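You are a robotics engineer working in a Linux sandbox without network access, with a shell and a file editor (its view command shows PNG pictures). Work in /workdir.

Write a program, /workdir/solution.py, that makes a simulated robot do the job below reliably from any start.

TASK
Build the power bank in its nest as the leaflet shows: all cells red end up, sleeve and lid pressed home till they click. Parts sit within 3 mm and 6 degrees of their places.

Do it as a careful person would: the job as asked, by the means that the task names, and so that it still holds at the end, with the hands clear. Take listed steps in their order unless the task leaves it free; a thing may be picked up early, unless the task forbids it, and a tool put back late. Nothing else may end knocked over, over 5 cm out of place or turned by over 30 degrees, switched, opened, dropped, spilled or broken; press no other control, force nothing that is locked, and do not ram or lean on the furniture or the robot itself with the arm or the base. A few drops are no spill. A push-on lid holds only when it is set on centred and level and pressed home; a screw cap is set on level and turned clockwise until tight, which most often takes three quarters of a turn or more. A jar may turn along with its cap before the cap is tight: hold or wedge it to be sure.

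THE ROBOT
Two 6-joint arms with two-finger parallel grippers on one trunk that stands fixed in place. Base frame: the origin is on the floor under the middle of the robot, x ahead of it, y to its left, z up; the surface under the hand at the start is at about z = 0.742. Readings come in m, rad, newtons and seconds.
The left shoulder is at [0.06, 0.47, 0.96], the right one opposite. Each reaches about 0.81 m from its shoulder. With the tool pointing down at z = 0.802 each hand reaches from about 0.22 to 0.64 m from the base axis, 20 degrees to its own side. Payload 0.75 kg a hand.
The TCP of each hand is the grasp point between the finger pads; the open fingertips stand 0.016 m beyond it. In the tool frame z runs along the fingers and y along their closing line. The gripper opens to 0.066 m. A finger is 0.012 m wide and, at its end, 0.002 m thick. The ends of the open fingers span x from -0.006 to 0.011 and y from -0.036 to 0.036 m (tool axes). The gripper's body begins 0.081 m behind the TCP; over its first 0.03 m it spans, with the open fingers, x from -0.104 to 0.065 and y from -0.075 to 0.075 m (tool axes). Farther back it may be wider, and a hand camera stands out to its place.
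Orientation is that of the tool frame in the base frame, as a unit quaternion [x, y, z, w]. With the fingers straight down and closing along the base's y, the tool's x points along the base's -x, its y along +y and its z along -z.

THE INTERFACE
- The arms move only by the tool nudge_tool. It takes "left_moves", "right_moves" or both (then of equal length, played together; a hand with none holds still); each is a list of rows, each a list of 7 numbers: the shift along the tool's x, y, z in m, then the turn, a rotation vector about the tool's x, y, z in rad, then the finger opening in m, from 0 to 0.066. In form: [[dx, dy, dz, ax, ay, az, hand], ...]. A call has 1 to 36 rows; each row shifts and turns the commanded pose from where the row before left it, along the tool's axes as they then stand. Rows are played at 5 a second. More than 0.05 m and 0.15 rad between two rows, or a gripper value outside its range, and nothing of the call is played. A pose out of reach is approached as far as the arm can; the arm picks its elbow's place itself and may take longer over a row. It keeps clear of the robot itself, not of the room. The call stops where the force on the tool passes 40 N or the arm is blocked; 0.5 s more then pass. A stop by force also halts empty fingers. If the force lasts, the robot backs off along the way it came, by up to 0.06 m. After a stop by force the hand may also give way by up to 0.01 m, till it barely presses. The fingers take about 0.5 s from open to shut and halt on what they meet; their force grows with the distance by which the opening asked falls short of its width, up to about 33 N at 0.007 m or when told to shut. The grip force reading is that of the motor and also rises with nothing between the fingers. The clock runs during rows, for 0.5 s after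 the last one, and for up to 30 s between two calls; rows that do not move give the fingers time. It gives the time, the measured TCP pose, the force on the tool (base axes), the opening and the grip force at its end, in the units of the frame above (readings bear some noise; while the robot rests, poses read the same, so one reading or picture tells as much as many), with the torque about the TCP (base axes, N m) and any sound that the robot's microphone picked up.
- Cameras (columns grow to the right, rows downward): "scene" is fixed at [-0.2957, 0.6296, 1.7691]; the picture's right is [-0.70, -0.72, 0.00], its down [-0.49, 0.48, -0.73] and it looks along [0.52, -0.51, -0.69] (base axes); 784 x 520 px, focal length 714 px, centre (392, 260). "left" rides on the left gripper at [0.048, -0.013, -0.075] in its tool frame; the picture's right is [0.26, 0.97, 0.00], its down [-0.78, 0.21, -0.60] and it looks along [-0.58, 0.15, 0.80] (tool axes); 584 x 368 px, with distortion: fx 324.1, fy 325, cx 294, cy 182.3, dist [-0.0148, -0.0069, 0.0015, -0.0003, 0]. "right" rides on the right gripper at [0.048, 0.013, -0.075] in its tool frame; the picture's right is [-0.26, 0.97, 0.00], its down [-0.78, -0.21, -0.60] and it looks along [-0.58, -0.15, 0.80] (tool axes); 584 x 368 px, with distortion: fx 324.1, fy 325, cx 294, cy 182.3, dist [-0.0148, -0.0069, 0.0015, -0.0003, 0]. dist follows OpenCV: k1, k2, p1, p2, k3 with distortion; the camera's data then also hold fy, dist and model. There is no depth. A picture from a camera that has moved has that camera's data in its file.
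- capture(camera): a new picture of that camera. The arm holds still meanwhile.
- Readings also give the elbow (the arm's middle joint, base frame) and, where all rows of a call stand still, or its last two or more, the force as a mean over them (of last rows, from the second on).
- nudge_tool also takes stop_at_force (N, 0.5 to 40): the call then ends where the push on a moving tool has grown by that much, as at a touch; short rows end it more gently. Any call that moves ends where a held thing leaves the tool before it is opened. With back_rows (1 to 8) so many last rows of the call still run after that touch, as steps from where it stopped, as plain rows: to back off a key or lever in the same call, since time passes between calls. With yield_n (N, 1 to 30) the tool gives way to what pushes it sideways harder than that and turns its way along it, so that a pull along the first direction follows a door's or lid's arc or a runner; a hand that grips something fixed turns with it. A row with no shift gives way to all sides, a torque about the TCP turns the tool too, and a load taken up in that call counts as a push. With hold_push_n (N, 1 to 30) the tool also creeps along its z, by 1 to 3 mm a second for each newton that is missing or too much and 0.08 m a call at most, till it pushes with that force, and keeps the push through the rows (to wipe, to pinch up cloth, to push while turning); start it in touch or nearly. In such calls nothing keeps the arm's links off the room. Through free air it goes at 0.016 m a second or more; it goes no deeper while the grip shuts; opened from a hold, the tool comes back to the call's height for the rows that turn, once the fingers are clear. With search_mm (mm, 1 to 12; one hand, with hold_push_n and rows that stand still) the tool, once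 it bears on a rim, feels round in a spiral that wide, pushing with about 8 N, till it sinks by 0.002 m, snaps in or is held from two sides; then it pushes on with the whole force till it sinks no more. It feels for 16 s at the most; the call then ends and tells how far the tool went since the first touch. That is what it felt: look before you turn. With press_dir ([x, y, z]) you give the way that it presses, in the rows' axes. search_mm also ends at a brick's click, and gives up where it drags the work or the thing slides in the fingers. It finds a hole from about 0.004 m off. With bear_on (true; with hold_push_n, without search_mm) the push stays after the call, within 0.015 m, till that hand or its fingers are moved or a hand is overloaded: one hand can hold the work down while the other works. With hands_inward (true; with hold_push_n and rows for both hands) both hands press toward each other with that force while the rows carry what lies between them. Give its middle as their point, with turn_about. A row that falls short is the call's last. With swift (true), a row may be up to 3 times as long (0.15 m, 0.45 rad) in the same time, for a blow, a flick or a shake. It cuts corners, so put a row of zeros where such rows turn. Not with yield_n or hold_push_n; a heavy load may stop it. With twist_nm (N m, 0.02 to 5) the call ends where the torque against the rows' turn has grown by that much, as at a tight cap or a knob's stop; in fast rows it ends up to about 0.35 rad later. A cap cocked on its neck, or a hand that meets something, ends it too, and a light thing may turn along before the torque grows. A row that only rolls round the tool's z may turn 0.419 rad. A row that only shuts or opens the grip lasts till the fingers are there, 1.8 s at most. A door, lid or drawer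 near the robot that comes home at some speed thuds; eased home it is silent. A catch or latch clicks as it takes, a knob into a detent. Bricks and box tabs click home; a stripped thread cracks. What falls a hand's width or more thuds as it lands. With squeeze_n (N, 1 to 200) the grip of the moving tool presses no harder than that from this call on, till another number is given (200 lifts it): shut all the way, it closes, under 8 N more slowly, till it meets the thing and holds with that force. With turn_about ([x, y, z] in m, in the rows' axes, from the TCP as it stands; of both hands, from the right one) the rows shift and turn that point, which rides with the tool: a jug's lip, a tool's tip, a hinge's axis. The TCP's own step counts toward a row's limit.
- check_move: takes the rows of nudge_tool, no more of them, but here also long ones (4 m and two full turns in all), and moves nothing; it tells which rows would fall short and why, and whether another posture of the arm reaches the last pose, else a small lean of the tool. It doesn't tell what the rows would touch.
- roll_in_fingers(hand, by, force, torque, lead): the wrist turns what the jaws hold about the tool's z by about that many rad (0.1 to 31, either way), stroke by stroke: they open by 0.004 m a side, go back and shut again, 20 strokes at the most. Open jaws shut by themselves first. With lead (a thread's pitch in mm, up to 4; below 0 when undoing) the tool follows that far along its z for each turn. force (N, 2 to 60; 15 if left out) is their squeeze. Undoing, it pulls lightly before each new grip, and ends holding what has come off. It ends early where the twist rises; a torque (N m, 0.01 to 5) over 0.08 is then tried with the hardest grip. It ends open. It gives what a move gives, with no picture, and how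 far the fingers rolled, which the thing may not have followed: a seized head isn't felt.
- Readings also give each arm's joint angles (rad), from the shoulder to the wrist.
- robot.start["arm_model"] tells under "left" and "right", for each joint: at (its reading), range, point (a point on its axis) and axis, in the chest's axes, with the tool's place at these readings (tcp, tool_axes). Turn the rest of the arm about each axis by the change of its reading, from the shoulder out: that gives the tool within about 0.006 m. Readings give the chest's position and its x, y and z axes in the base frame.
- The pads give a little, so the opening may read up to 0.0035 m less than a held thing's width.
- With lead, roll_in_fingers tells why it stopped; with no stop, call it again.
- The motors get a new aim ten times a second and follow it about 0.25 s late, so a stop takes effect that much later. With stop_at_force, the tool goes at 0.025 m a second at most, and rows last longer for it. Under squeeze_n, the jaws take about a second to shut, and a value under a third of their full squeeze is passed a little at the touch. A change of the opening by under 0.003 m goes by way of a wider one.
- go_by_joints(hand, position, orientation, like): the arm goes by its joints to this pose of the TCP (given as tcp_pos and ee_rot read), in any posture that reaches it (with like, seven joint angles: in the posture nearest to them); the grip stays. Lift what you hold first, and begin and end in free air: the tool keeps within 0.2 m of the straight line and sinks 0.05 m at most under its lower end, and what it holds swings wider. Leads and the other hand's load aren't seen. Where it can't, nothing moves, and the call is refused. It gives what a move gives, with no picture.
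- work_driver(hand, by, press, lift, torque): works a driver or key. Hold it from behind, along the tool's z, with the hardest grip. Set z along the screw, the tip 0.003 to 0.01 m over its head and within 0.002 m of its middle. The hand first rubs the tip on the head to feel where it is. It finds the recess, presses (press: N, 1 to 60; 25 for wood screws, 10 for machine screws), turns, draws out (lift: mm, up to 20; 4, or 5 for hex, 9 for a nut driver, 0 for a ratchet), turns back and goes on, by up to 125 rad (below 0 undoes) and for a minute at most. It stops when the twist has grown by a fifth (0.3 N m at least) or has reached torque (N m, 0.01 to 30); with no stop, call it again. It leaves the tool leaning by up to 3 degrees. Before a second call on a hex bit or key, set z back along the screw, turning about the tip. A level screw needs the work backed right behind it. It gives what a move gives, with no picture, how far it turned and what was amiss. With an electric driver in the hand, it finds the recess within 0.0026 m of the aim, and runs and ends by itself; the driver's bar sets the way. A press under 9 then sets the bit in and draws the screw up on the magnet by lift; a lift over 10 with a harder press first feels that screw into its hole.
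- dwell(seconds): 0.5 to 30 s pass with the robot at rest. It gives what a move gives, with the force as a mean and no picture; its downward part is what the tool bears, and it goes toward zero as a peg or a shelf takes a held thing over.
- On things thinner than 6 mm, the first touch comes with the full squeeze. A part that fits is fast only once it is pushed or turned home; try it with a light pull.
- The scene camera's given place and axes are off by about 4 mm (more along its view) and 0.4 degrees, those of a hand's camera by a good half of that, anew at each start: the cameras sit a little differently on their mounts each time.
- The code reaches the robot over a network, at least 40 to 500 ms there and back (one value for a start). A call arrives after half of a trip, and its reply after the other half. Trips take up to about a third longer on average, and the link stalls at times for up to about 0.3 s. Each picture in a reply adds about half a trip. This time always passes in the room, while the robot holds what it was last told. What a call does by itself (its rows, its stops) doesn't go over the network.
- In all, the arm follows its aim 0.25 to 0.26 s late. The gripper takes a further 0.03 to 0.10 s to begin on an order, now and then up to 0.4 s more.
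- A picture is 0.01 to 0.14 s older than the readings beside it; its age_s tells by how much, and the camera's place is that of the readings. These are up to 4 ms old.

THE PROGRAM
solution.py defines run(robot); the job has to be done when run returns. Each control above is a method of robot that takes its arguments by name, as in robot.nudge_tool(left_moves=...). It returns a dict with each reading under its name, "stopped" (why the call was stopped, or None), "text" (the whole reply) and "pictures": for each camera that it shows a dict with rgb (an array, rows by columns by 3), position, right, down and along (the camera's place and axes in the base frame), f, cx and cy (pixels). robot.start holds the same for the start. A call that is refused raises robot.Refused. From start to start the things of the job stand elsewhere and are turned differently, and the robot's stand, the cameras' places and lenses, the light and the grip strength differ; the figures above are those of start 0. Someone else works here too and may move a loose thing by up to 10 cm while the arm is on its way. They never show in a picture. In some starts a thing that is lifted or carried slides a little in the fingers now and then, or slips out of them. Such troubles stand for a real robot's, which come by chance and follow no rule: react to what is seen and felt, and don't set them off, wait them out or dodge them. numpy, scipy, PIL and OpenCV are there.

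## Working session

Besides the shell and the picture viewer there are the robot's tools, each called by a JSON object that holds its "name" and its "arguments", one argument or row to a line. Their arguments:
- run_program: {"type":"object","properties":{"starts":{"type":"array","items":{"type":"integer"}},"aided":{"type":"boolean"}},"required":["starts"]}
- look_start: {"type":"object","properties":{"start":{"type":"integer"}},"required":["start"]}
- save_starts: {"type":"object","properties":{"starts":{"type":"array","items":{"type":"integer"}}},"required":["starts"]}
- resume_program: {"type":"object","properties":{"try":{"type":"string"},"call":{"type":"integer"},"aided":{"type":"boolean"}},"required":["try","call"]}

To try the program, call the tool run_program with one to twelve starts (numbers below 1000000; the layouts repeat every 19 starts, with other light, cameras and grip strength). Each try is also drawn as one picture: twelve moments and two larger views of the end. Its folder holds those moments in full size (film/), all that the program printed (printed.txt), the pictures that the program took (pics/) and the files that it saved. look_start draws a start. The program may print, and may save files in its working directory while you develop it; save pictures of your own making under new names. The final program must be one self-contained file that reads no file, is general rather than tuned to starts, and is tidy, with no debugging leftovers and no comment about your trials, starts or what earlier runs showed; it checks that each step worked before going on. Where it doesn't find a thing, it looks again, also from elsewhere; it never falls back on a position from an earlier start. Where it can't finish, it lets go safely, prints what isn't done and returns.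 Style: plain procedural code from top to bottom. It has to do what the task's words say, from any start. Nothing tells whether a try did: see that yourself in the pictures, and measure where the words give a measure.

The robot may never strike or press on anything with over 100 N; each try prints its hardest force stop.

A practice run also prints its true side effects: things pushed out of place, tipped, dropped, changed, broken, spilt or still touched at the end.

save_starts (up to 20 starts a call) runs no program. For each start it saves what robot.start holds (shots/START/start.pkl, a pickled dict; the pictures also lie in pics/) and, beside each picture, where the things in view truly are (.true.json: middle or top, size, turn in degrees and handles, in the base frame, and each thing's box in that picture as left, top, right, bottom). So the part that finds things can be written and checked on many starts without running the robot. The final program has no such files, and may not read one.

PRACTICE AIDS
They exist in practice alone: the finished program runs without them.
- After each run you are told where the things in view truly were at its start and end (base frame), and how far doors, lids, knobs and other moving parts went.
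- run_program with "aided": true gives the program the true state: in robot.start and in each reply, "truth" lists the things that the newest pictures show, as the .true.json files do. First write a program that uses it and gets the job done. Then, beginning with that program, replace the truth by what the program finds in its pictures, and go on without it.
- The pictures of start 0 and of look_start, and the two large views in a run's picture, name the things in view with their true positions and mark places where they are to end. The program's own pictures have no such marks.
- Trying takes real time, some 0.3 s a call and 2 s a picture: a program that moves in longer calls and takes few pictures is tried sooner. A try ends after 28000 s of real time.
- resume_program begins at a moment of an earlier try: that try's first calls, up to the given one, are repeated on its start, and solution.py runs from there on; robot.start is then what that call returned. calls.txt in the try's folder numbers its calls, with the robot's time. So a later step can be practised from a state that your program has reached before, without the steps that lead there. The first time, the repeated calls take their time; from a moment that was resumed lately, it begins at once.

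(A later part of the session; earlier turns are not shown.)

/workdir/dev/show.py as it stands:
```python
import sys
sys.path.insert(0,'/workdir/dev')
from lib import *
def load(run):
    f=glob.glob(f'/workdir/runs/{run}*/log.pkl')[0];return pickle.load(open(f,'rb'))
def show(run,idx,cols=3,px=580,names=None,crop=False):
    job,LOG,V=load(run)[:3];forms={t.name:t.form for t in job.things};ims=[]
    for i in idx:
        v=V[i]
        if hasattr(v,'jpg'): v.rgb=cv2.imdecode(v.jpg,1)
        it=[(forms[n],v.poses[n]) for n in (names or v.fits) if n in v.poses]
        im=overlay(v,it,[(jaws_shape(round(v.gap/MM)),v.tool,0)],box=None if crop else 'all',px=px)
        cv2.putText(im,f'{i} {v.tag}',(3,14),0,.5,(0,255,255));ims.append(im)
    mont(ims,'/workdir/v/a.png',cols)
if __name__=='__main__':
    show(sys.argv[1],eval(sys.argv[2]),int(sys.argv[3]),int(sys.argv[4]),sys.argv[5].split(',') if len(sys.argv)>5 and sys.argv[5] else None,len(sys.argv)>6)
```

{"name": "run_program", "arguments": {
  "starts": [0,1,2,4]
}}

```text
start 0: the program ran to its end; ended at 148 s after 55 calls; force stops 1, the hardest at 58 N; side effects: none; picture: runs/023_start0/film.png
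truly, at the start (base frame, m): bottom cap middle [0.288, -0.068, 0.749], turned 90.0 degrees; green contact board middle [0.411, -0.188, 0.756], turned -93.0 degrees; cell cage middle [0.322, 0.296, 0.782], turned 54.0 degrees; cell middle [0.483, 0.282, 0.772], turned -49.0 degrees; cell middle [0.415, 0.305, 0.779], turned -50.0 degrees; cell middle [0.415, 0.265, 0.779], turned -10.0 degrees; cell middle [0.415, 0.225, 0.779], turned 30.0 degrees; cell middle [0.299, 0.186, 0.774], turned -163.0 degrees; cell middle [0.315, 0.067, 0.774], turned 27.0 degrees; blue contact board middle [0.405, -0.287, 0.759], turned -93.0 degrees; red control board middle [0.4, -0.387, 0.76], turned -93.0 degrees; power button middle [0.339, 0.019, 0.748], turned 69.0 degrees; sleeve middle [0.298, -0.441, 0.781], turned -167.0 degrees; port lid middle [0.239, 0.064, 0.749], turned -74.0 degrees; leaflet middle [0.57, -0.005, 0.873], turned -91.0 degrees; cell stand middle [0.415, 0.245, 0.753], turned -90.0 degrees
truly, at the end (base frame, m): bottom cap middle [0.288, -0.068, 0.749], turned 90.0 degrees; green contact board middle [0.411, -0.188, 0.756], turned -93.0 degrees; cell cage middle [0.322, 0.296, 0.782], turned 54.0 degrees; cell middle [0.415, 0.305, 0.779], turned -50.0 degrees; cell middle [0.415, 0.265, 0.779], turned -10.0 degrees; cell middle [0.415, 0.225, 0.779], turned 30.0 degrees; cell middle [0.299, 0.186, 0.774], turned -163.0 degrees; cell middle [0.315, 0.067, 0.774], turned 27.0 degrees; blue contact board middle [0.405, -0.287, 0.759], turned -93.0 degrees; red control board middle [0.4, -0.387, 0.76], turned -93.0 degrees; power button middle [0.339, 0.019, 0.748], turned 69.0 degrees; sleeve middle [0.298, -0.441, 0.781], turned -167.0 degrees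; port lid middle [0.239, 0.064, 0.749], turned -74.0 degrees; board rest middle [0.405, -0.287, 0.748], turned -93.0 degrees; cell stand middle [0.415, 0.245, 0.753], turned -90.0 degrees; cable box middle [0.34, -0.675, 0.749], turned -92.0 degrees
^^^^^^^^
  File "solution.py", line 1040, in travel
    move_to(job, arm, motor_angles(arm, tool))
    ~~~~~~~^^^^^^^^^^^^^^^^^^^^^^^^^^^^^^^^^^^
  File "solution.py", line 1027, in move_to
    follow(job, arm, path_to(job, arm, joints), rest=1)
    ~~~~~~^^^^^^^^^^^^^^^^^^^^^^^^^^^^^^^^^^^^^^^^^^^^^
  File "solution.py", line 856, in follow
    play(job, arm, aims, **options)
    ~~~~^^^^^^^^^^^^^^^^^^^^^^^^^^^
  File "solution.py", line 834, in play
    send(job, arm, rows + [np.zeros(6)] * rest, **options)
    ~~~~^^^^^^^^^^^^^^^^^^^^^^^^^^^^^^^^^^^^^^^^^^^^^^^^^^
  File "solution.py", line 821, in send
    raise Trouble(f"the {arm.hand} arm was stopped: {job.reply['stopped']}")
<run_path>.Trouble: the right arm was stopped: stopped in row 13 (right hand): the force on the tool passed its limit at 58 N (the readings are from after the stop); the commanded pose is now the measured one

 | calls 55 views 21 cpu 34

start 1: the program ran to its end; ended at 736 s after 367 calls; force stops 0; side effects: none; picture: runs/023_start1/film.png
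truly, at the start (base frame, m): bottom cap middle [0.261, 0.011, 0.749], turned 180.0 degrees; green contact board middle [0.414, -0.25, 0.756], turned -92.0 degrees; cell cage middle [0.312, 0.334, 0.782], turned -61.0 degrees; cell middle [0.264, 0.267, 0.774], turned -21.0 degrees; cell middle [0.484, 0.142, 0.772], turned 141.0 degrees; cell middle [0.323, 0.164, 0.774], turned -68.0 degrees; cell middle [0.34, 0.118, 0.774], turned 87.0 degrees; cell middle [0.275, 0.073, 0.774], turned 78.0 degrees; cell middle [0.272, -0.057, 0.774], turned -4.0 degrees; blue contact board middle [0.411, -0.35, 0.759], turned -92.0 degrees; red control board middle [0.408, -0.45, 0.76], turned -92.0 degrees; sleeve middle [0.301, -0.356, 0.781], turned -163.0 degrees; port lid middle [0.278, -0.115, 0.749], turned 175.0 degrees; leaflet middle [0.572, -0.155, 0.873], turned -90.0 degrees; board rest middle [0.411, -0.35, 0.748], turned -92.0 degrees; cell stand middle [0.415, 0.145, 0.753], turned -90.0 degrees
truly, at the end (base frame, m): bottom cap middle [0.261, 0.011, 0.749], turned 180.0 degrees; green contact board middle [0.414, -0.25, 0.756], turned -92.0 degrees; cell cage middle [0.312, 0.334, 0.782], turned -61.0 degrees; cell middle [0.264, 0.267, 0.774], turned -21.0 degrees; cell middle [0.484, 0.142, 0.772], turned 141.0 degrees; cell middle [0.323, 0.164, 0.774], turned -68.0 degrees; cell middle [0.34, 0.118, 0.774], turned 87.0 degrees; cell middle [0.275, 0.073, 0.774], turned 78.0 degrees; cell middle [0.272, -0.057, 0.774], turned -4.0 degrees; blue contact board middle [0.411, -0.35, 0.759], turned -92.0 degrees; red control board middle [0.408, -0.45, 0.76], turned -92.0 degrees; power button middle [0.227, -0.184, 0.747], turned 146.0 degrees; sleeve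 middle [0.301, -0.356, 0.781], turned -163.0 degrees; port lid middle [0.278, -0.115, 0.749], turned 175.0 degrees; board rest middle [0.411, -0.35, 0.748], turned -92.0 degrees; cell stand middle [0.415, 0.145, 0.753], turned -90.0 degrees
Setback: the fingers do not get round the cap.
Setback: the fingers do not get round the cap.
Setback: the fingers do not get round the cap.
Setback: the fingers do not get round the cap.
Setback: the fingers do not get round the cap.
Setback: the fingers do not get round the cap.
Setback: the fingers do not get round the cap.
Setback: the fingers do not get round the cap.
Setback: the fingers do not get round the cap.
Setback: the fingers do not get round the cap.
Setback: the fingers do not get round the cap.
Setback: the fingers do not get round the cap.
Setback: no way is found to take the cap to its place.
Setback: the fingers do not get round the cap.
Setback: the fingers do not get round the cap.
Setback: the fingers do not get round the cap.
Setback: the fingers do not get round the cap.
Setback: the fingers do not get round the cap.
Setback: the fingers do not get round the cap.
Setback: the fingers do not get round the cap.
Setback: the fingers do not get round the cap.
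Setback: the fingers do not get round the cap.
Setback: the fingers do not get round the cap.
Setback: the fingers do not get round the cap.
Not done: cap, green, cage, cell, cell, cell, cell, cell, cell, blue, red, button, sleeve, lid.
cap cap cap cap cap cap cap cap cap cap cap cap cap cap cap cap cap cap cap cap cap cap cap | calls 367 views 114 cpu 96

start 2: the program ran to its end; ended at 880 s after 729 calls; force stops 0; side effects: none; picture: runs/023_start2/film.png
truly, at the start (base frame, m): bottom cap middle [0.326, -0.039, 0.749], turned 22.0 degrees; green contact board middle [0.465, -0.22, 0.756], turned -90.0 degrees; cell cage middle [0.445, 0.407, 0.782], turned 91.0 degrees; cell middle [0.379, 0.336, 0.774], turned 134.0 degrees; cell middle [0.561, 0.253, 0.772], turned 169.0 degrees; cell middle [0.465, 0.215, 0.779], turned -10.0 degrees; cell middle [0.516, 0.182, 0.774], turned 95.0 degrees; cell middle [0.353, 0.045, 0.774], turned 109.0 degrees; cell middle [0.362, -0.142, 0.774], turned -126.0 degrees; blue contact board middle [0.465, -0.32, 0.759], turned -90.0 degrees; red control board middle [0.465, -0.42, 0.76], turned -90.0 degrees; power button middle [0.353, -0.194, 0.748], turned 164.0 degrees; sleeve middle [0.334, -0.413, 0.781], turned -106.0 degrees; port lid middle [0.352, -0.306, 0.749], turned 157.0 degrees; cell stand middle [0.465, 0.195, 0.753], turned -90.0 degrees; board rest middle [0.465, -0.32, 0.748], turned -90.0 degrees
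truly, at the end (base frame, m): cell cage middle [0.451, -0.049, 0.797], turned 90.0 degrees; cell middle [0.462, -0.071, 0.791], turned 5.0 degrees; cell middle [0.461, -0.05, 0.791], turned 152.0 degrees; cell middle [0.439, -0.072, 0.791], turned -44.0 degrees; blue contact board middle [0.451, -0.048, 0.827], turned 90.0 degrees; red control board middle [0.45, -0.049, 0.836], turned -90.0 degrees; power button middle [0.439, -0.05, 0.84], turned -10.0 degrees; sleeve middle [0.45, -0.05, 0.795], turned 90.0 degrees; port lid middle [0.45, -0.05, 0.837], turned -90.0 degrees; board rest middle [0.465, -0.32, 0.748], turned -90.0 degrees; charger middle [0.293, -0.725, 0.753], turned -90.0 degrees; cable box middle [0.39, -0.725, 0.749], turned -92.0 degrees; cell stand middle [0.464, 0.195, 0.753], turned -90.0 degrees; divider middle [0.268, 0.805, 0.787], turned 0.0 degrees; divider middle [0.3, 0.805, 0.787], turned 0.0 degrees; divider middle [0.236, 0.805, 0.787], turned 0.0 degrees
Setback: the green does not sit in its place.
Setback: the cell does not sit in its place.
The power bank is built; sleeve and lid have clicked.
cap green green cage c2 c6 c1 c1 c3 c4 c5 blue red button sleeve lid | calls 729 views 139 cpu 77

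start 4: the program ran to its end; ended at 1453 s after 899 calls; force stops 1, the hardest at 40 N; side effects: none; picture: runs/023_start4/film.png
truly, at the start (base frame, m): bottom cap middle [0.348, 0.08, 0.749], turned -175.0 degrees; green contact board middle [0.46, -0.214, 0.756], turned -87.0 degrees; cell cage middle [0.352, 0.297, 0.782], turned -160.0 degrees; cell middle [0.605, 0.341, 0.772], turned -56.0 degrees; cell middle [0.465, 0.305, 0.779], turned -50.0 degrees; cell middle [0.282, 0.234, 0.774], turned 79.0 degrees; cell middle [0.392, 0.187, 0.774], turned -22.0 degrees; cell middle [0.283, 0.153, 0.774], turned 177.0 degrees; cell middle [0.302, -0.025, 0.774], turned -118.0 degrees; blue contact board middle [0.466, -0.314, 0.759], turned -87.0 degrees; red control board middle [0.472, -0.413, 0.76], turned -87.0 degrees; power button middle [0.317, -0.395, 0.748], turned -179.0 degrees; sleeve middle [0.34, -0.288, 0.781], turned 173.0 degrees; port lid middle [0.341, -0.14, 0.749], turned 29.0 degrees; cell stand middle [0.465, 0.245, 0.753], turned -90.0 degrees; board rest middle [0.466, -0.314, 0.748], turned -87.0 degrees
truly, at the end (base frame, m): bottom cap middle [0.45, 0.0, 0.755], turned 90.0 degrees; cell cage middle [0.451, 0.001, 0.797], turned -90.0 degrees; cell middle [0.462, 0.001, 0.791], turned -79.0 degrees; cell middle [0.44, 0.001, 0.791], turned 65.0 degrees; cell middle [0.44, 0.023, 0.791], turned -134.0 degrees; cell middle [0.462, 0.023, 0.791], turned 123.0 degrees; cell middle [0.462, -0.021, 0.791], turned -52.0 degrees; cell middle [0.439, -0.021, 0.791], turned -77.0 degrees; blue contact board middle [0.451, 0.001, 0.827], turned -88.0 degrees; red control board middle [0.451, 0.001,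 0.836], turned -90.0 degrees; sleeve middle [0.45, 0.0, 0.795], turned 90.0 degrees; port lid middle [0.45, 0.0, 0.837], turned -90.0 degrees; charger middle [0.293, -0.675, 0.753], turned -90.0 degrees; board rest middle [0.466, -0.314, 0.748], turned -87.0 degrees; boxed phone middle [0.17, -0.675, 0.75], turned -88.0 degrees; cable box middle [0.39, -0.675, 0.749], turned -92.0 degrees
Setback: the green is not where it was.
Setback: the green is not where it was.
Setback: the green is not where it was.
Setback: the green is not where it was.
Setback: the green is not where it was.
Setback: the fingers do not get round the green.
Setback: the fingers do not get round the green.
Setback: the fingers do not get round the green.
Setback: the green is not where it was.
Setback: the fingers do not get round the green.
Setback: the fingers do not get round the green.
Setback: the right arm was stopped: stopped in row 4 (right hand): the force on the tool passed its limit at 40 N (the readings are from after the stop); the commanded pose is now the measured one.
Setback: the lid does not click.
Setback: the lid does not click.
The power bank is built; sleeve and lid have clicked.
cap green green green green green green green green green green green green cage c2 c5 c3 c6 c4 c1 blue red button sleeve lid lid lid~ lid | calls 899 views 183 cpu 108
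```

```bash
cd /workdir; cat runs/023_start0/dbg.txt | cut -c1-260
```

```text
[7]   look0l: 
[7]   FOUND nest at 402.5 13.3 746.9 yaw -87 tilt 0
[7]   FOUND cell 4 at 314.4 77.0 777.1 yaw 24 tilt 0
[7]   FOUND cell 5 at 406.6 322.5 776.8 yaw 3 tilt 0
[7]   FOUND cell 6 at 474.2 300.6 771.7 yaw 17 tilt 0
[7]   FOUND button at 341.4 28.9 746.9 yaw 8 tilt 0
[9]   look1l: nest 0.87/1.0/7.2 cell 4 0.83/1.0/6.7 cell 5 0.56/0.7/5.8 cell 6 0.84/0.7/7.0 button 0.70/1.0/7.3
[9]   FOUND lid at 247.7 75.3 748.8 yaw -71 tilt 0
[9]   FOUND green at 431.6 -172.0 754.4 yaw 89 tilt 1
[9]   FOUND cell 3 at 301.7 199.5 776.9 yaw 10 tilt 1
[11]   look2l: lid 0.99/0.4/7.1 cell 5 0.56/1.0/4.9 cell 6 0.73/1.0/5.7
[11]   FOUND cage at 326.0 312.2 781.6 yaw 57 tilt 0
[13]   look3l: nest 0.95/0.2/2.6 cage 0.95/0.2/1.8 cell 5 0.65/1.0/2.5 cell 6 0.71/1.0/2.6
[13]   FOUND cell 2 at 417.9 283.7 780.9 yaw 3 tilt 0
[15]   look4l: cell 6 0.81/0.9/0.7
[17]   look5l: nest 0.92/0.3/0.5 green 0.97/1.0/1.2 cell 6 0.72/0.8/0.5
[20]   look6r: nest 0.86/0.8/16.7 green 0.97/1.0/21.9 cell 4 0.77/1.0/13.9 button 0.76/1.0/15.2
[20]   FOUND blue at 412.7 -281.9 759.7 yaw 88 tilt 0
[22]   look7r: nest 0.85/1.0/9.2 lid 0.98/0.2/7.4 green 0.96/0.2/12.4 blue 0.96/1.0/14.6 cell 4 0.90/0.6/8.0 cell 6 0.82/0.6/7.3 button 0.68/1.0/8.9
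[24]   look8r: green 0.98/0.5/0.4 blue 0.83/1.0/1.4
[24]   FOUND red at 395.1 -387.7 759.6 yaw -93 tilt 0
[24]   FOUND sleeve at 292.3 -441.4 781.5 yaw -167 tilt 0
[26]   look9r: nest 0.96/0.2/0.5 green 0.97/0.8/0.4 blue 0.82/1.0/0.3 red 0.91/1.0/0.8 sleeve 0.99/0.2/0.3
[28]   look10r: 
[30]   look11r: nest 0.96/0.2/0.3 cell 6 0.81/0.9/0.2
[32]   face 318.3 298.1 781.6 cage left
[33]   look12l: nest 0.83/0.8/0.5 cage 0.93/1.0/0.7 lid 0.90/1.0/0.5 green 0.90/1.0/0.7 cell 2 0.72/1.0/1.9 cell 3 0.84/1.0/2.2 cell 4 0.78/1.0/1.3 cell 5 0.78/1.0/0.5 cell 6 0.87/1.0/0.9 button 0.79/1.0/0.4
[33]   FOUND cap at 284.1 -64.7 749.6 yaw 89 tilt 0
[35]   face 395.0 -387.9 759.6 red right
[36]   look13r: nest 0.86/1.0/0.7 green 0.96/1.0/0.8 blue 0.98/1.0/0.9 red 0.96/1.0/0.9 button 0.80/0.6/0.6
[37]   face 291.7 -441.7 781.0 sleeve right
[38]   look14r: nest 0.85/1.0/1.7 lid 0.85/0.7/1.0 green 0.91/1.0/2.1 blue 0.89/1.0/2.3 red 0.86/0.9/2.6 sleeve 0.90/1.0/2.4 cap 0.63/1.0/3.9 cell 3? 0.97/0.1/1.4 cell 4 0.99/0.4/1.3 button 0.82/1.0/1.4
[39]   face 220.0 -660.0 747.0 None right
[40]   look15r: red 0.82/0.8/0.1 sleeve 0.84/0.2/0.1
[41]   face 170.0 -250.0 747.0 None right
[42]   look16r: nest 0.84/0.4/0.7 cap 0.68/0.5/0.6 button 0.78/0.6/0.6
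[44]   face 180.0 440.0 747.0 None left
[45]   look17l: cage 0.96/0.6/0.6 cell 2 0.60/1.0/0.9 cell 5 0.60/1.0/1.1 cell 6 0.94/0.2/0.3
[47]   face 630.0 -660.0 747.0 None right
[48]   look18r: 
[49]   face 170.0 -480.0 747.0 None right
[50]   look19r: red 0.87/0.5/0.0 sleeve 0.96/1.0/0.1
[52]   face 180.0 260.0 747.0 None left
[53]   look20l: nest 0.83/0.9/0.6 cage 0.97/0.6/0.5 lid 0.93/1.0/0.5 green 0.84/0.8/0.7 cap 0.77/1.0/1.2 cell 3 0.85/1.0/0.4 cell 4 0.72/1.0/0.7 cell 5 0.54/0.7/0.7
[55]    STOP stopped in row 13 (right hand): the force on the tool passed its limit at 58 N (the readings are from after the stop); the commanded pose is now the measured one | t: 147.3 left_tcp_pos: [0.2793, 0.4488, 1.0124] left_ee_rot: [0.049, 0.996, -0.004,
[55] !! ^^^^^^^^
  File "solution.py", line 1040, in travel
    move_to(job, arm, motor_angles(arm, tool))
    ~~~~~~~^^^^^^^^^^^^^^^^^^^^^^^^^^^^^^^^^^^
  File "solution.py", line 1027, in move_to
    follow(job, arm, path_to(job, arm, joints), rest=1)
    ~~~~~~^^^^^^^^^^^^^^^^^^^^^^^^^^^^^^^^^^^^^^^^^^^^^
  File "solution.py", line 856, in follow
    play(job, arm, aims, **options)
    ~~~~^^^^^^^^^^^^^^^^^^^^^^^^^^^
  File "solution.py", line 834, in play
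    send(job, arm, rows + [np.zeros(6)] * rest, **options)
    ~~~~^^^^^^^^^^^^^^^^^^^^^^^^^^^^^^^^^^^^^^^^^^^^^^^^^^
  File "solution.py", line 821, in send
    raise Trouble(f"the {arm.hand} arm was stopped: {job.reply['stopped']}")
<run_path>.Trouble: the right arm was stopped: stopped in row 13 (right hand): the force on the tool passed its limit at 58 N (the readings are from after the stop); the commanded pose is now the measured one

[55] !!  | calls 55 views 21 cpu 34
```

```bash
cd /workdir; head -120 runs/023_start1/dbg.txt | cut -c1-220 | grep -v FOUND
```

```text
[7]   look0l: 
[9]   look1l: stand 1.00/0.7/6.3 cell 4 0.86/1.0/5.1 cell 6 0.85/1.0/8.9
[11]   look2l: stand 0.99/0.4/0.9 cell 3 0.96/0.3/1.3 cell 6 0.90/0.7/1.3
[13]   look3l: stand 0.99/0.4/7.1 cell 4 0.87/0.3/6.2
[15]   look4l: cell 6 0.87/0.7/0.5
[17]   look5l: nest 0.98/0.2/4.1 cell 6 0.86/0.9/3.2
[20]   look6r: nest 0.89/1.0/7.8 stand? 1.00/0.0/5.8 cap 0.68/0.2/6.3 cell 2 0.96/0.2/5.7 cell 3 0.80/0.7/5.5 cell 4? 0.98/0.1/5.5
[22]   look7r: nest 0.88/1.0/2.1 stand 1.00/0.8/1.4 green 0.90/0.6/2.4 blue 0.95/0.6/2.3 cap 0.66/0.7/2.4 cell 4 0.83/0.6/1.5 cell 5 0.83/1.0/3.2 cell 6 0.73/1.0/1.2
[24]   look8r: lid 0.96/0.6/1.3 green 0.94/1.0/1.3 blue 0.87/1.0/1.5 cell 5? 0.83/0.1/0.9
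[26]   look9r: nest 0.81/0.5/0.7 green 0.95/0.8/0.9 blue 0.89/1.0/0.9 red 0.92/1.0/0.6
[28]   look10r: 
[30]   look11r: stand 1.00/0.6/0.1 cell 6 1.00/0.3/0.3
[32]   face 303.1 336.2 782.3 cage left
[33]   look12l: nest 0.86/0.9/0.9 stand 0.99/0.3/0.9 cage 0.95/1.0/0.7 lid 0.91/0.7/1.0 cap 0.66/0.8/1.0 cell 1 0.63/1.0/2.9 cell 2 0.82/1.0/0.9 cell 3 0.79/1.0/1.1 cell 4 0.79/0.9/0.8 cell 5 0.95/0.5/0.8
[35]   face 405.4 -450.5 760.6 red right
[36]   look13r: green 0.96/0.4/0.5 blue 0.97/0.9/0.6 red 0.95/1.0/1.2
[37]   face 180.0 -490.0 747.0 None right
[38]   look14r: lid 0.96/0.9/0.0 green 0.89/0.5/0.1 blue 0.85/1.0/0.1 red 0.87/0.8/0.1 cell 5? 0.91/0.1/0.0
[39]   face 297.3 -357.2 781.5 sleeve right
[40]   look15r: nest 0.86/1.0/0.6 lid 0.99/1.0/0.6 green 0.91/0.7/0.8 blue 0.90/0.7/0.8 red 0.98/0.2/1.0 sleeve 1.00/1.0/0.9 cap 0.90/0.2/0.4 cell 5 0.98/0.4/0.4 button 0.64/1.0/1.1
[40]   way cap  seat  right cost 3.9 final True tilt 16 camup False tip 8.0 -0.0 3.9 lift 0 to 395.2 -99.2 748.3 t 0.9
[40] == cap at 255.6 10.9 748.2 yaw 180 tilt 0 right final True t 77
[42]   look16r: nest 0.88/0.6/0.1 stand 0.99/0.3/0.1 lid 0.78/0.5/0.2 cap 0.77/0.7/0.7 cell 3 0.85/0.3/0.4 cell 5 0.71/0.3/0.2
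[45]   look17r: nest 0.83/0.6/0.1 stand 0.98/0.3/0.0 lid? 0.69/0.1/0.1 cap 0.69/0.8/0.4
[45]        0.6 1.2 -22.4 p -0.8
[46]        0.6 3.4 -15.3 p -3.1
[47]        0.5 3.4 -15.2 p 3.9
[48]        0.4 3.1 -15.1 p 3.9
[49] !! Setback: the fingers do not get round the cap.
[51]   face 255.8 10.6 747.9 cap right
[52]   look18r: nest 0.89/1.0/0.0 lid 0.92/0.9/0.2 cap 0.74/1.0/2.6 cell 3? 1.00/0.1/0.0 cell 5 0.88/1.0/0.3
[52]   way cap  seat  right cost 4.1 final True tilt 16 camup False tip 8.0 0.0 3.9 lift 0 to 395.1 -99.4 748.2 t 0.9
[52] == cap at 255.8 10.4 745.4 yaw 180 tilt 1 right final True t 96
[54]   look19r: nest 0.88/0.6/0.1 stand 0.99/0.3/0.1 lid 0.82/0.6/0.2 cap 0.74/0.6/2.1 cell 3 0.82/0.3/0.4 cell 5 0.73/0.3/0.3
[57]   look20r: nest 0.82/0.6/0.0 stand 0.99/0.3/0.0 lid 0.70/0.2/0.1 cap 0.73/0.7/0.4 cell 3 0.70/0.2/0.1 cell 5? 0.83/0.1/0.0
[57]        -0.3 -0.1 -32.3 p 4.9
[58]        -0.1 -0.4 -32.0 p 3.7
[59]        -0.2 -0.4 -32.0 p 4.0
[60] !! Setback: the fingers do not get round the cap.
[61]   face 255.9 10.8 747.7 cap right
[62]   look21r: nest 0.92/0.5/0.2 stand 0.99/1.0/0.2 cage 0.63/0.7/0.3 lid 0.99/0.2/0.3 cap 0.70/1.0/0.6 cell 2 0.70/0.9/0.6 cell 3 0.82/1.0/0.3 cell 4 0.74/1.0/1.1 cell 5 0.86/1.0/0.3 cell 6 0.80/0.9/0.2
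[62]   way cap  seat  right cost 4.4 final True tilt 16 camup True tip 8.0 0.0 3.9 lift 0 to 395.1 -99.2 748.2 t 0.4
[62] == cap at 255.7 11.4 748.1 yaw 180 tilt 1 right final True t 110
[64]   look22r: lid 0.66/0.2/0.2 cap 0.77/0.8/0.5 cell 3 0.81/1.0/0.4 cell 5 0.92/0.4/0.4
[67]   look23r: cap 0.81/0.7/0.3 cell 3 0.87/0.5/0.1 cell 5 0.75/0.2/0.2
[67]        0.4 1.1 -31.7 p 4.8
[68]        1.2 1.2 -31.6 p 3.9
[69]        -0.4 1.8 -31.7 p 4.1
[70] !! Setback: the fingers do not get round the cap.
[71]   face 255.3 11.6 747.6 cap right
[72]   look24r: stand 1.00/0.4/0.3 cap 0.72/1.0/0.7 cell 1 0.74/0.8/1.2 cell 3 0.70/1.0/0.6 cell 4? 0.98/0.1/0.3 cell 5 0.97/0.6/0.2
[72]   way cap  seat  right cost 4.8 final True tilt 12 camup True tip 16.0 0.0 3.5 lift 0 to 395.2 -99.3 748.2 t 0.3
[72] == cap at 254.9 11.4 748.2 yaw 180 tilt 1 right final True t 126
[74]   look25r: lid? 0.89/0.1/0.0 cap 0.76/0.6/0.7 cell 3 0.80/1.0/0.2
[77]   look26r: cap 0.81/0.6/0.3 cell 3 0.86/0.4/0.1
[77]        -1.9 1.0 -33.2 p 5.5
[78]        -1.0 0.3 -33.4 p 4.7
[79]        -0.7 0.3 -33.3 p 3.9
[80] !! Setback: the fingers do not get round the cap.
[82]   face 255.0 11.4 747.3 cap left
[83]   look27l: nest 0.80/1.0/0.2 stand 0.99/0.2/0.1 lid 0.93/0.7/0.4 green 0.90/1.0/0.4 blue 0.68/1.0/0.4 red 0.77/0.9/0.5 sleeve? 0.58/0.4/0.3 cap 0.77/1.0/1.4 cell 3 0.87/1.0/0.4 cell 4 0.87/1.0/0.9 cell 5 0.86/1.0/0.
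[83]   way cap  seat  right cost 4.2 final True tilt 24 camup False tip 0.0 0.0 4.5 lift 0 to 395.2 -99.4 748.3 t 0.3
[83] == cap at 255.9 10.4 748.0 yaw 180 tilt 1 right final True t 148
[86]   look28r: nest 0.89/0.5/0.0 stand 0.99/0.3/0.0 lid 0.83/0.5/0.3 cap 0.75/0.5/0.5 cell 3 0.95/0.2/0.3 cell 5 0.84/0.4/0.1
[89]   look29r: nest 0.87/0.5/0.1 stand 0.97/0.3/0.1 lid 0.95/0.2/0.2 cap 0.74/0.6/0.5 cell 3 0.78/0.2/0.3 cell 5 0.83/0.2/0.1
[89]        0.7 1.3 -31.0 p 5.0
[90]        -0.2 1.8 -30.4 p 3.4
[91]        -0.1 1.5 -30.3 p 3.9
[92]        -0.1 1.5 -30.2 p 3.9
[93] !! Setback: the fingers do not get round the cap.
[95]   face 255.9 11.0 748.1 cap left
[96]   look30l: nest 0.95/0.4/0.1 stand? 1.00/0.0/0.0 lid 0.97/0.7/0.3 red? 0.80/0.1/0.1 sleeve? 0.60/1.0/0.1 cap 0.72/0.9/0.8 cell 3 0.97/0.5/0.2 cell 5 0.83/1.0/0.4 button 0.72/1.0/0.9
[96]   way cap  seat  right cost 4.2 final True tilt 20 camup False tip 8.0 0.0 4.2 lift 0 to 395.2 -99.4 748.3 t 0.2
[96] == cap at 255.1 10.8 748.5 yaw -180 tilt 1 right final True t 180
[99]   look31r: nest 0.89/0.5/0.0 stand 0.99/0.3/0.0 lid 0.82/0.5/0.2 cap 0.77/0.6/1.1 cell 2? 0.81/0.1/0.0 cell 3 0.98/0.3/0.1 cell 5 0.77/0.4/0.1
[102]   look32r: nest 0.88/0.5/0.1 stand 0.94/0.3/0.2 lid 0.75/0.2/0.1 cap 0.72/0.7/0.4 cell 3 0.77/0.2/0.4 cell 5 0.68/0.2/0.4
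[102]        0.5 -1.5 -34.2 p 7.1
[103]        0.4 -1.0 -33.5 p 5.3
[104]        -0.7 0.8 -32.5 p 3.3
[105]        -0.7 1.1 -32.3 p 3.8
[106]        -0.6 1.1 -32.1 p 3.8
[107] !! Setback: the fingers do not get round the cap.
[109]   face 255.8 10.9 748.2 cap left
[110]   look33l: lid 0.94/0.7/1.2 cap 0.81/1.0/3.5 cell 3 0.89/0.9/0.6 cell 5 0.92/0.5/1.2
[110]   way cap  seat  right cost 5.0 final True tilt 20 camup True tip 16.0 0.0 4.2 lift 0 to 395.2 -99.3 748.3 t 0.3
[110] == cap at 253.0 10.8 746.3 yaw 180 tilt 1 right final True t 212
[113]   look34r: lid? 0.73/0.1/1.0 cap 0.81/0.7/2.2 cell 3 0.86/1.0/1.3 cell 5? 0.97/0.1/1.0
[116]   look35r: cap 0.77/0.7/0.3 cell 3 0.88/0.4/0.1
[116]        -2.0 2.2 -31.5 p 4.6
[117]        -1.2 1.8 -31.4 p 3.9
[118]        -0.3 1.4 -31.1 p 3.7
[119] !! Setback: the fingers do not get round the cap.
[120]   face 255.0 11.6 747.0 cap right
[121]   look36r: nest 0.95/0.2/0.0 stand 0.98/0.5/0.1 cage? 0.60/1.0/0.0 cap 0.69/1.0/1.9 cell 1 0.79/1.0/0.1 cell 2 0.81/1.0/0.2 cell 3 0.87/1.0/0.4 cell 4 0.85/1.0/0.4 cell 5 0.95/0.6/0.9
[121]   way cap  seat  right cost 4.4 final True tilt 24 camup False tip 0.0 0.0 4.5 lift 0 to 395.2 -99.2 748.3 t 0.2
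[121] == cap at 255.1 11.0 748.7 yaw 180 tilt 1 right final True t 236
[123]   look37r: nest 0.90/0.5/0.1 stand 0.99/0.3/0.1 lid 0.83/0.6/0.6 cap 0.72/0.4/1.5 cell 3 0.95/0.2/0.1 cell 5 0.82/0.5/0.5
[126]   look38r: nest 0.88/0.5/0.1 stand 0.98/0.3/0.1 lid 0.87/0.3/0.2 cap 0.74/0.6/0.4 cell 3 0.72/0.2/0.2 cell 5 0.81/0.2/0.3
[126]        1.1 3.1 -29.9 p 3.4
[127]        -0.2 1.3 -30.4 p 4.6
[128]        -0.2 1.3 -30.3 p 3.9
[129] !! Setback: the fingers do not get round the cap.
[130]   face 256.0 11.0 748.0 cap right
[131]   look39r: nest 0.85/0.7/0.0 stand 0.99/0.8/0.1 lid 0.56/0.9/0.3 cap? 0.24/1.0/0.0 cell 2 0.74/0.8/0.7 cell 3 0.62/1.0/0.3 cell 4 0.71/0.7/1.4 cell 5 0.67/0.6/1.0 cell 6 0.80/0.8/0.1
```

```bash
cd /workdir; sed -n 40,50p runs/023_start1/calls.txt | cut -c1-400; ls runs/023_start1 | head -50 | tr '\n' ' '; python dev/show.py 023_start1 "[16,17,20,23,29,35]" 3 520
```

```text
40 77.3 s capture
41 83.5 s nudge_tool
42 83.6 s capture
43 85.0 s nudge_tool
44 86.0 s nudge_tool
45 86.2 s capture
46 87.8 s nudge_tool
47 88.7 s nudge_tool
48 89.6 s nudge_tool
49 90.5 s nudge_tool
50 92.5 s nudge_tool
calls.txt ck_0040.pkl ck_0049.pkl ck_0060.pkl ck_0070.pkl ck_0080.pkl ck_0093.pkl ck_0107.pkl ck_0119.pkl ck_0129.pkl ck_0155.pkl ck_0165.pkl ck_0176.pkl ck_0188.pkl ck_0206.pkl ck_0247.pkl ck_0257.pkl ck_0267.pkl ck_0283.pkl ck_0297.pkl ck_0309.pkl ck_0319.pkl ck_0329.pkl ck_0340.pkl ck_0350.pkl ck_0366.pkl ck_0367.pkl dbg.txt film film.png log.pkl pics printed.txt solution.py 
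```

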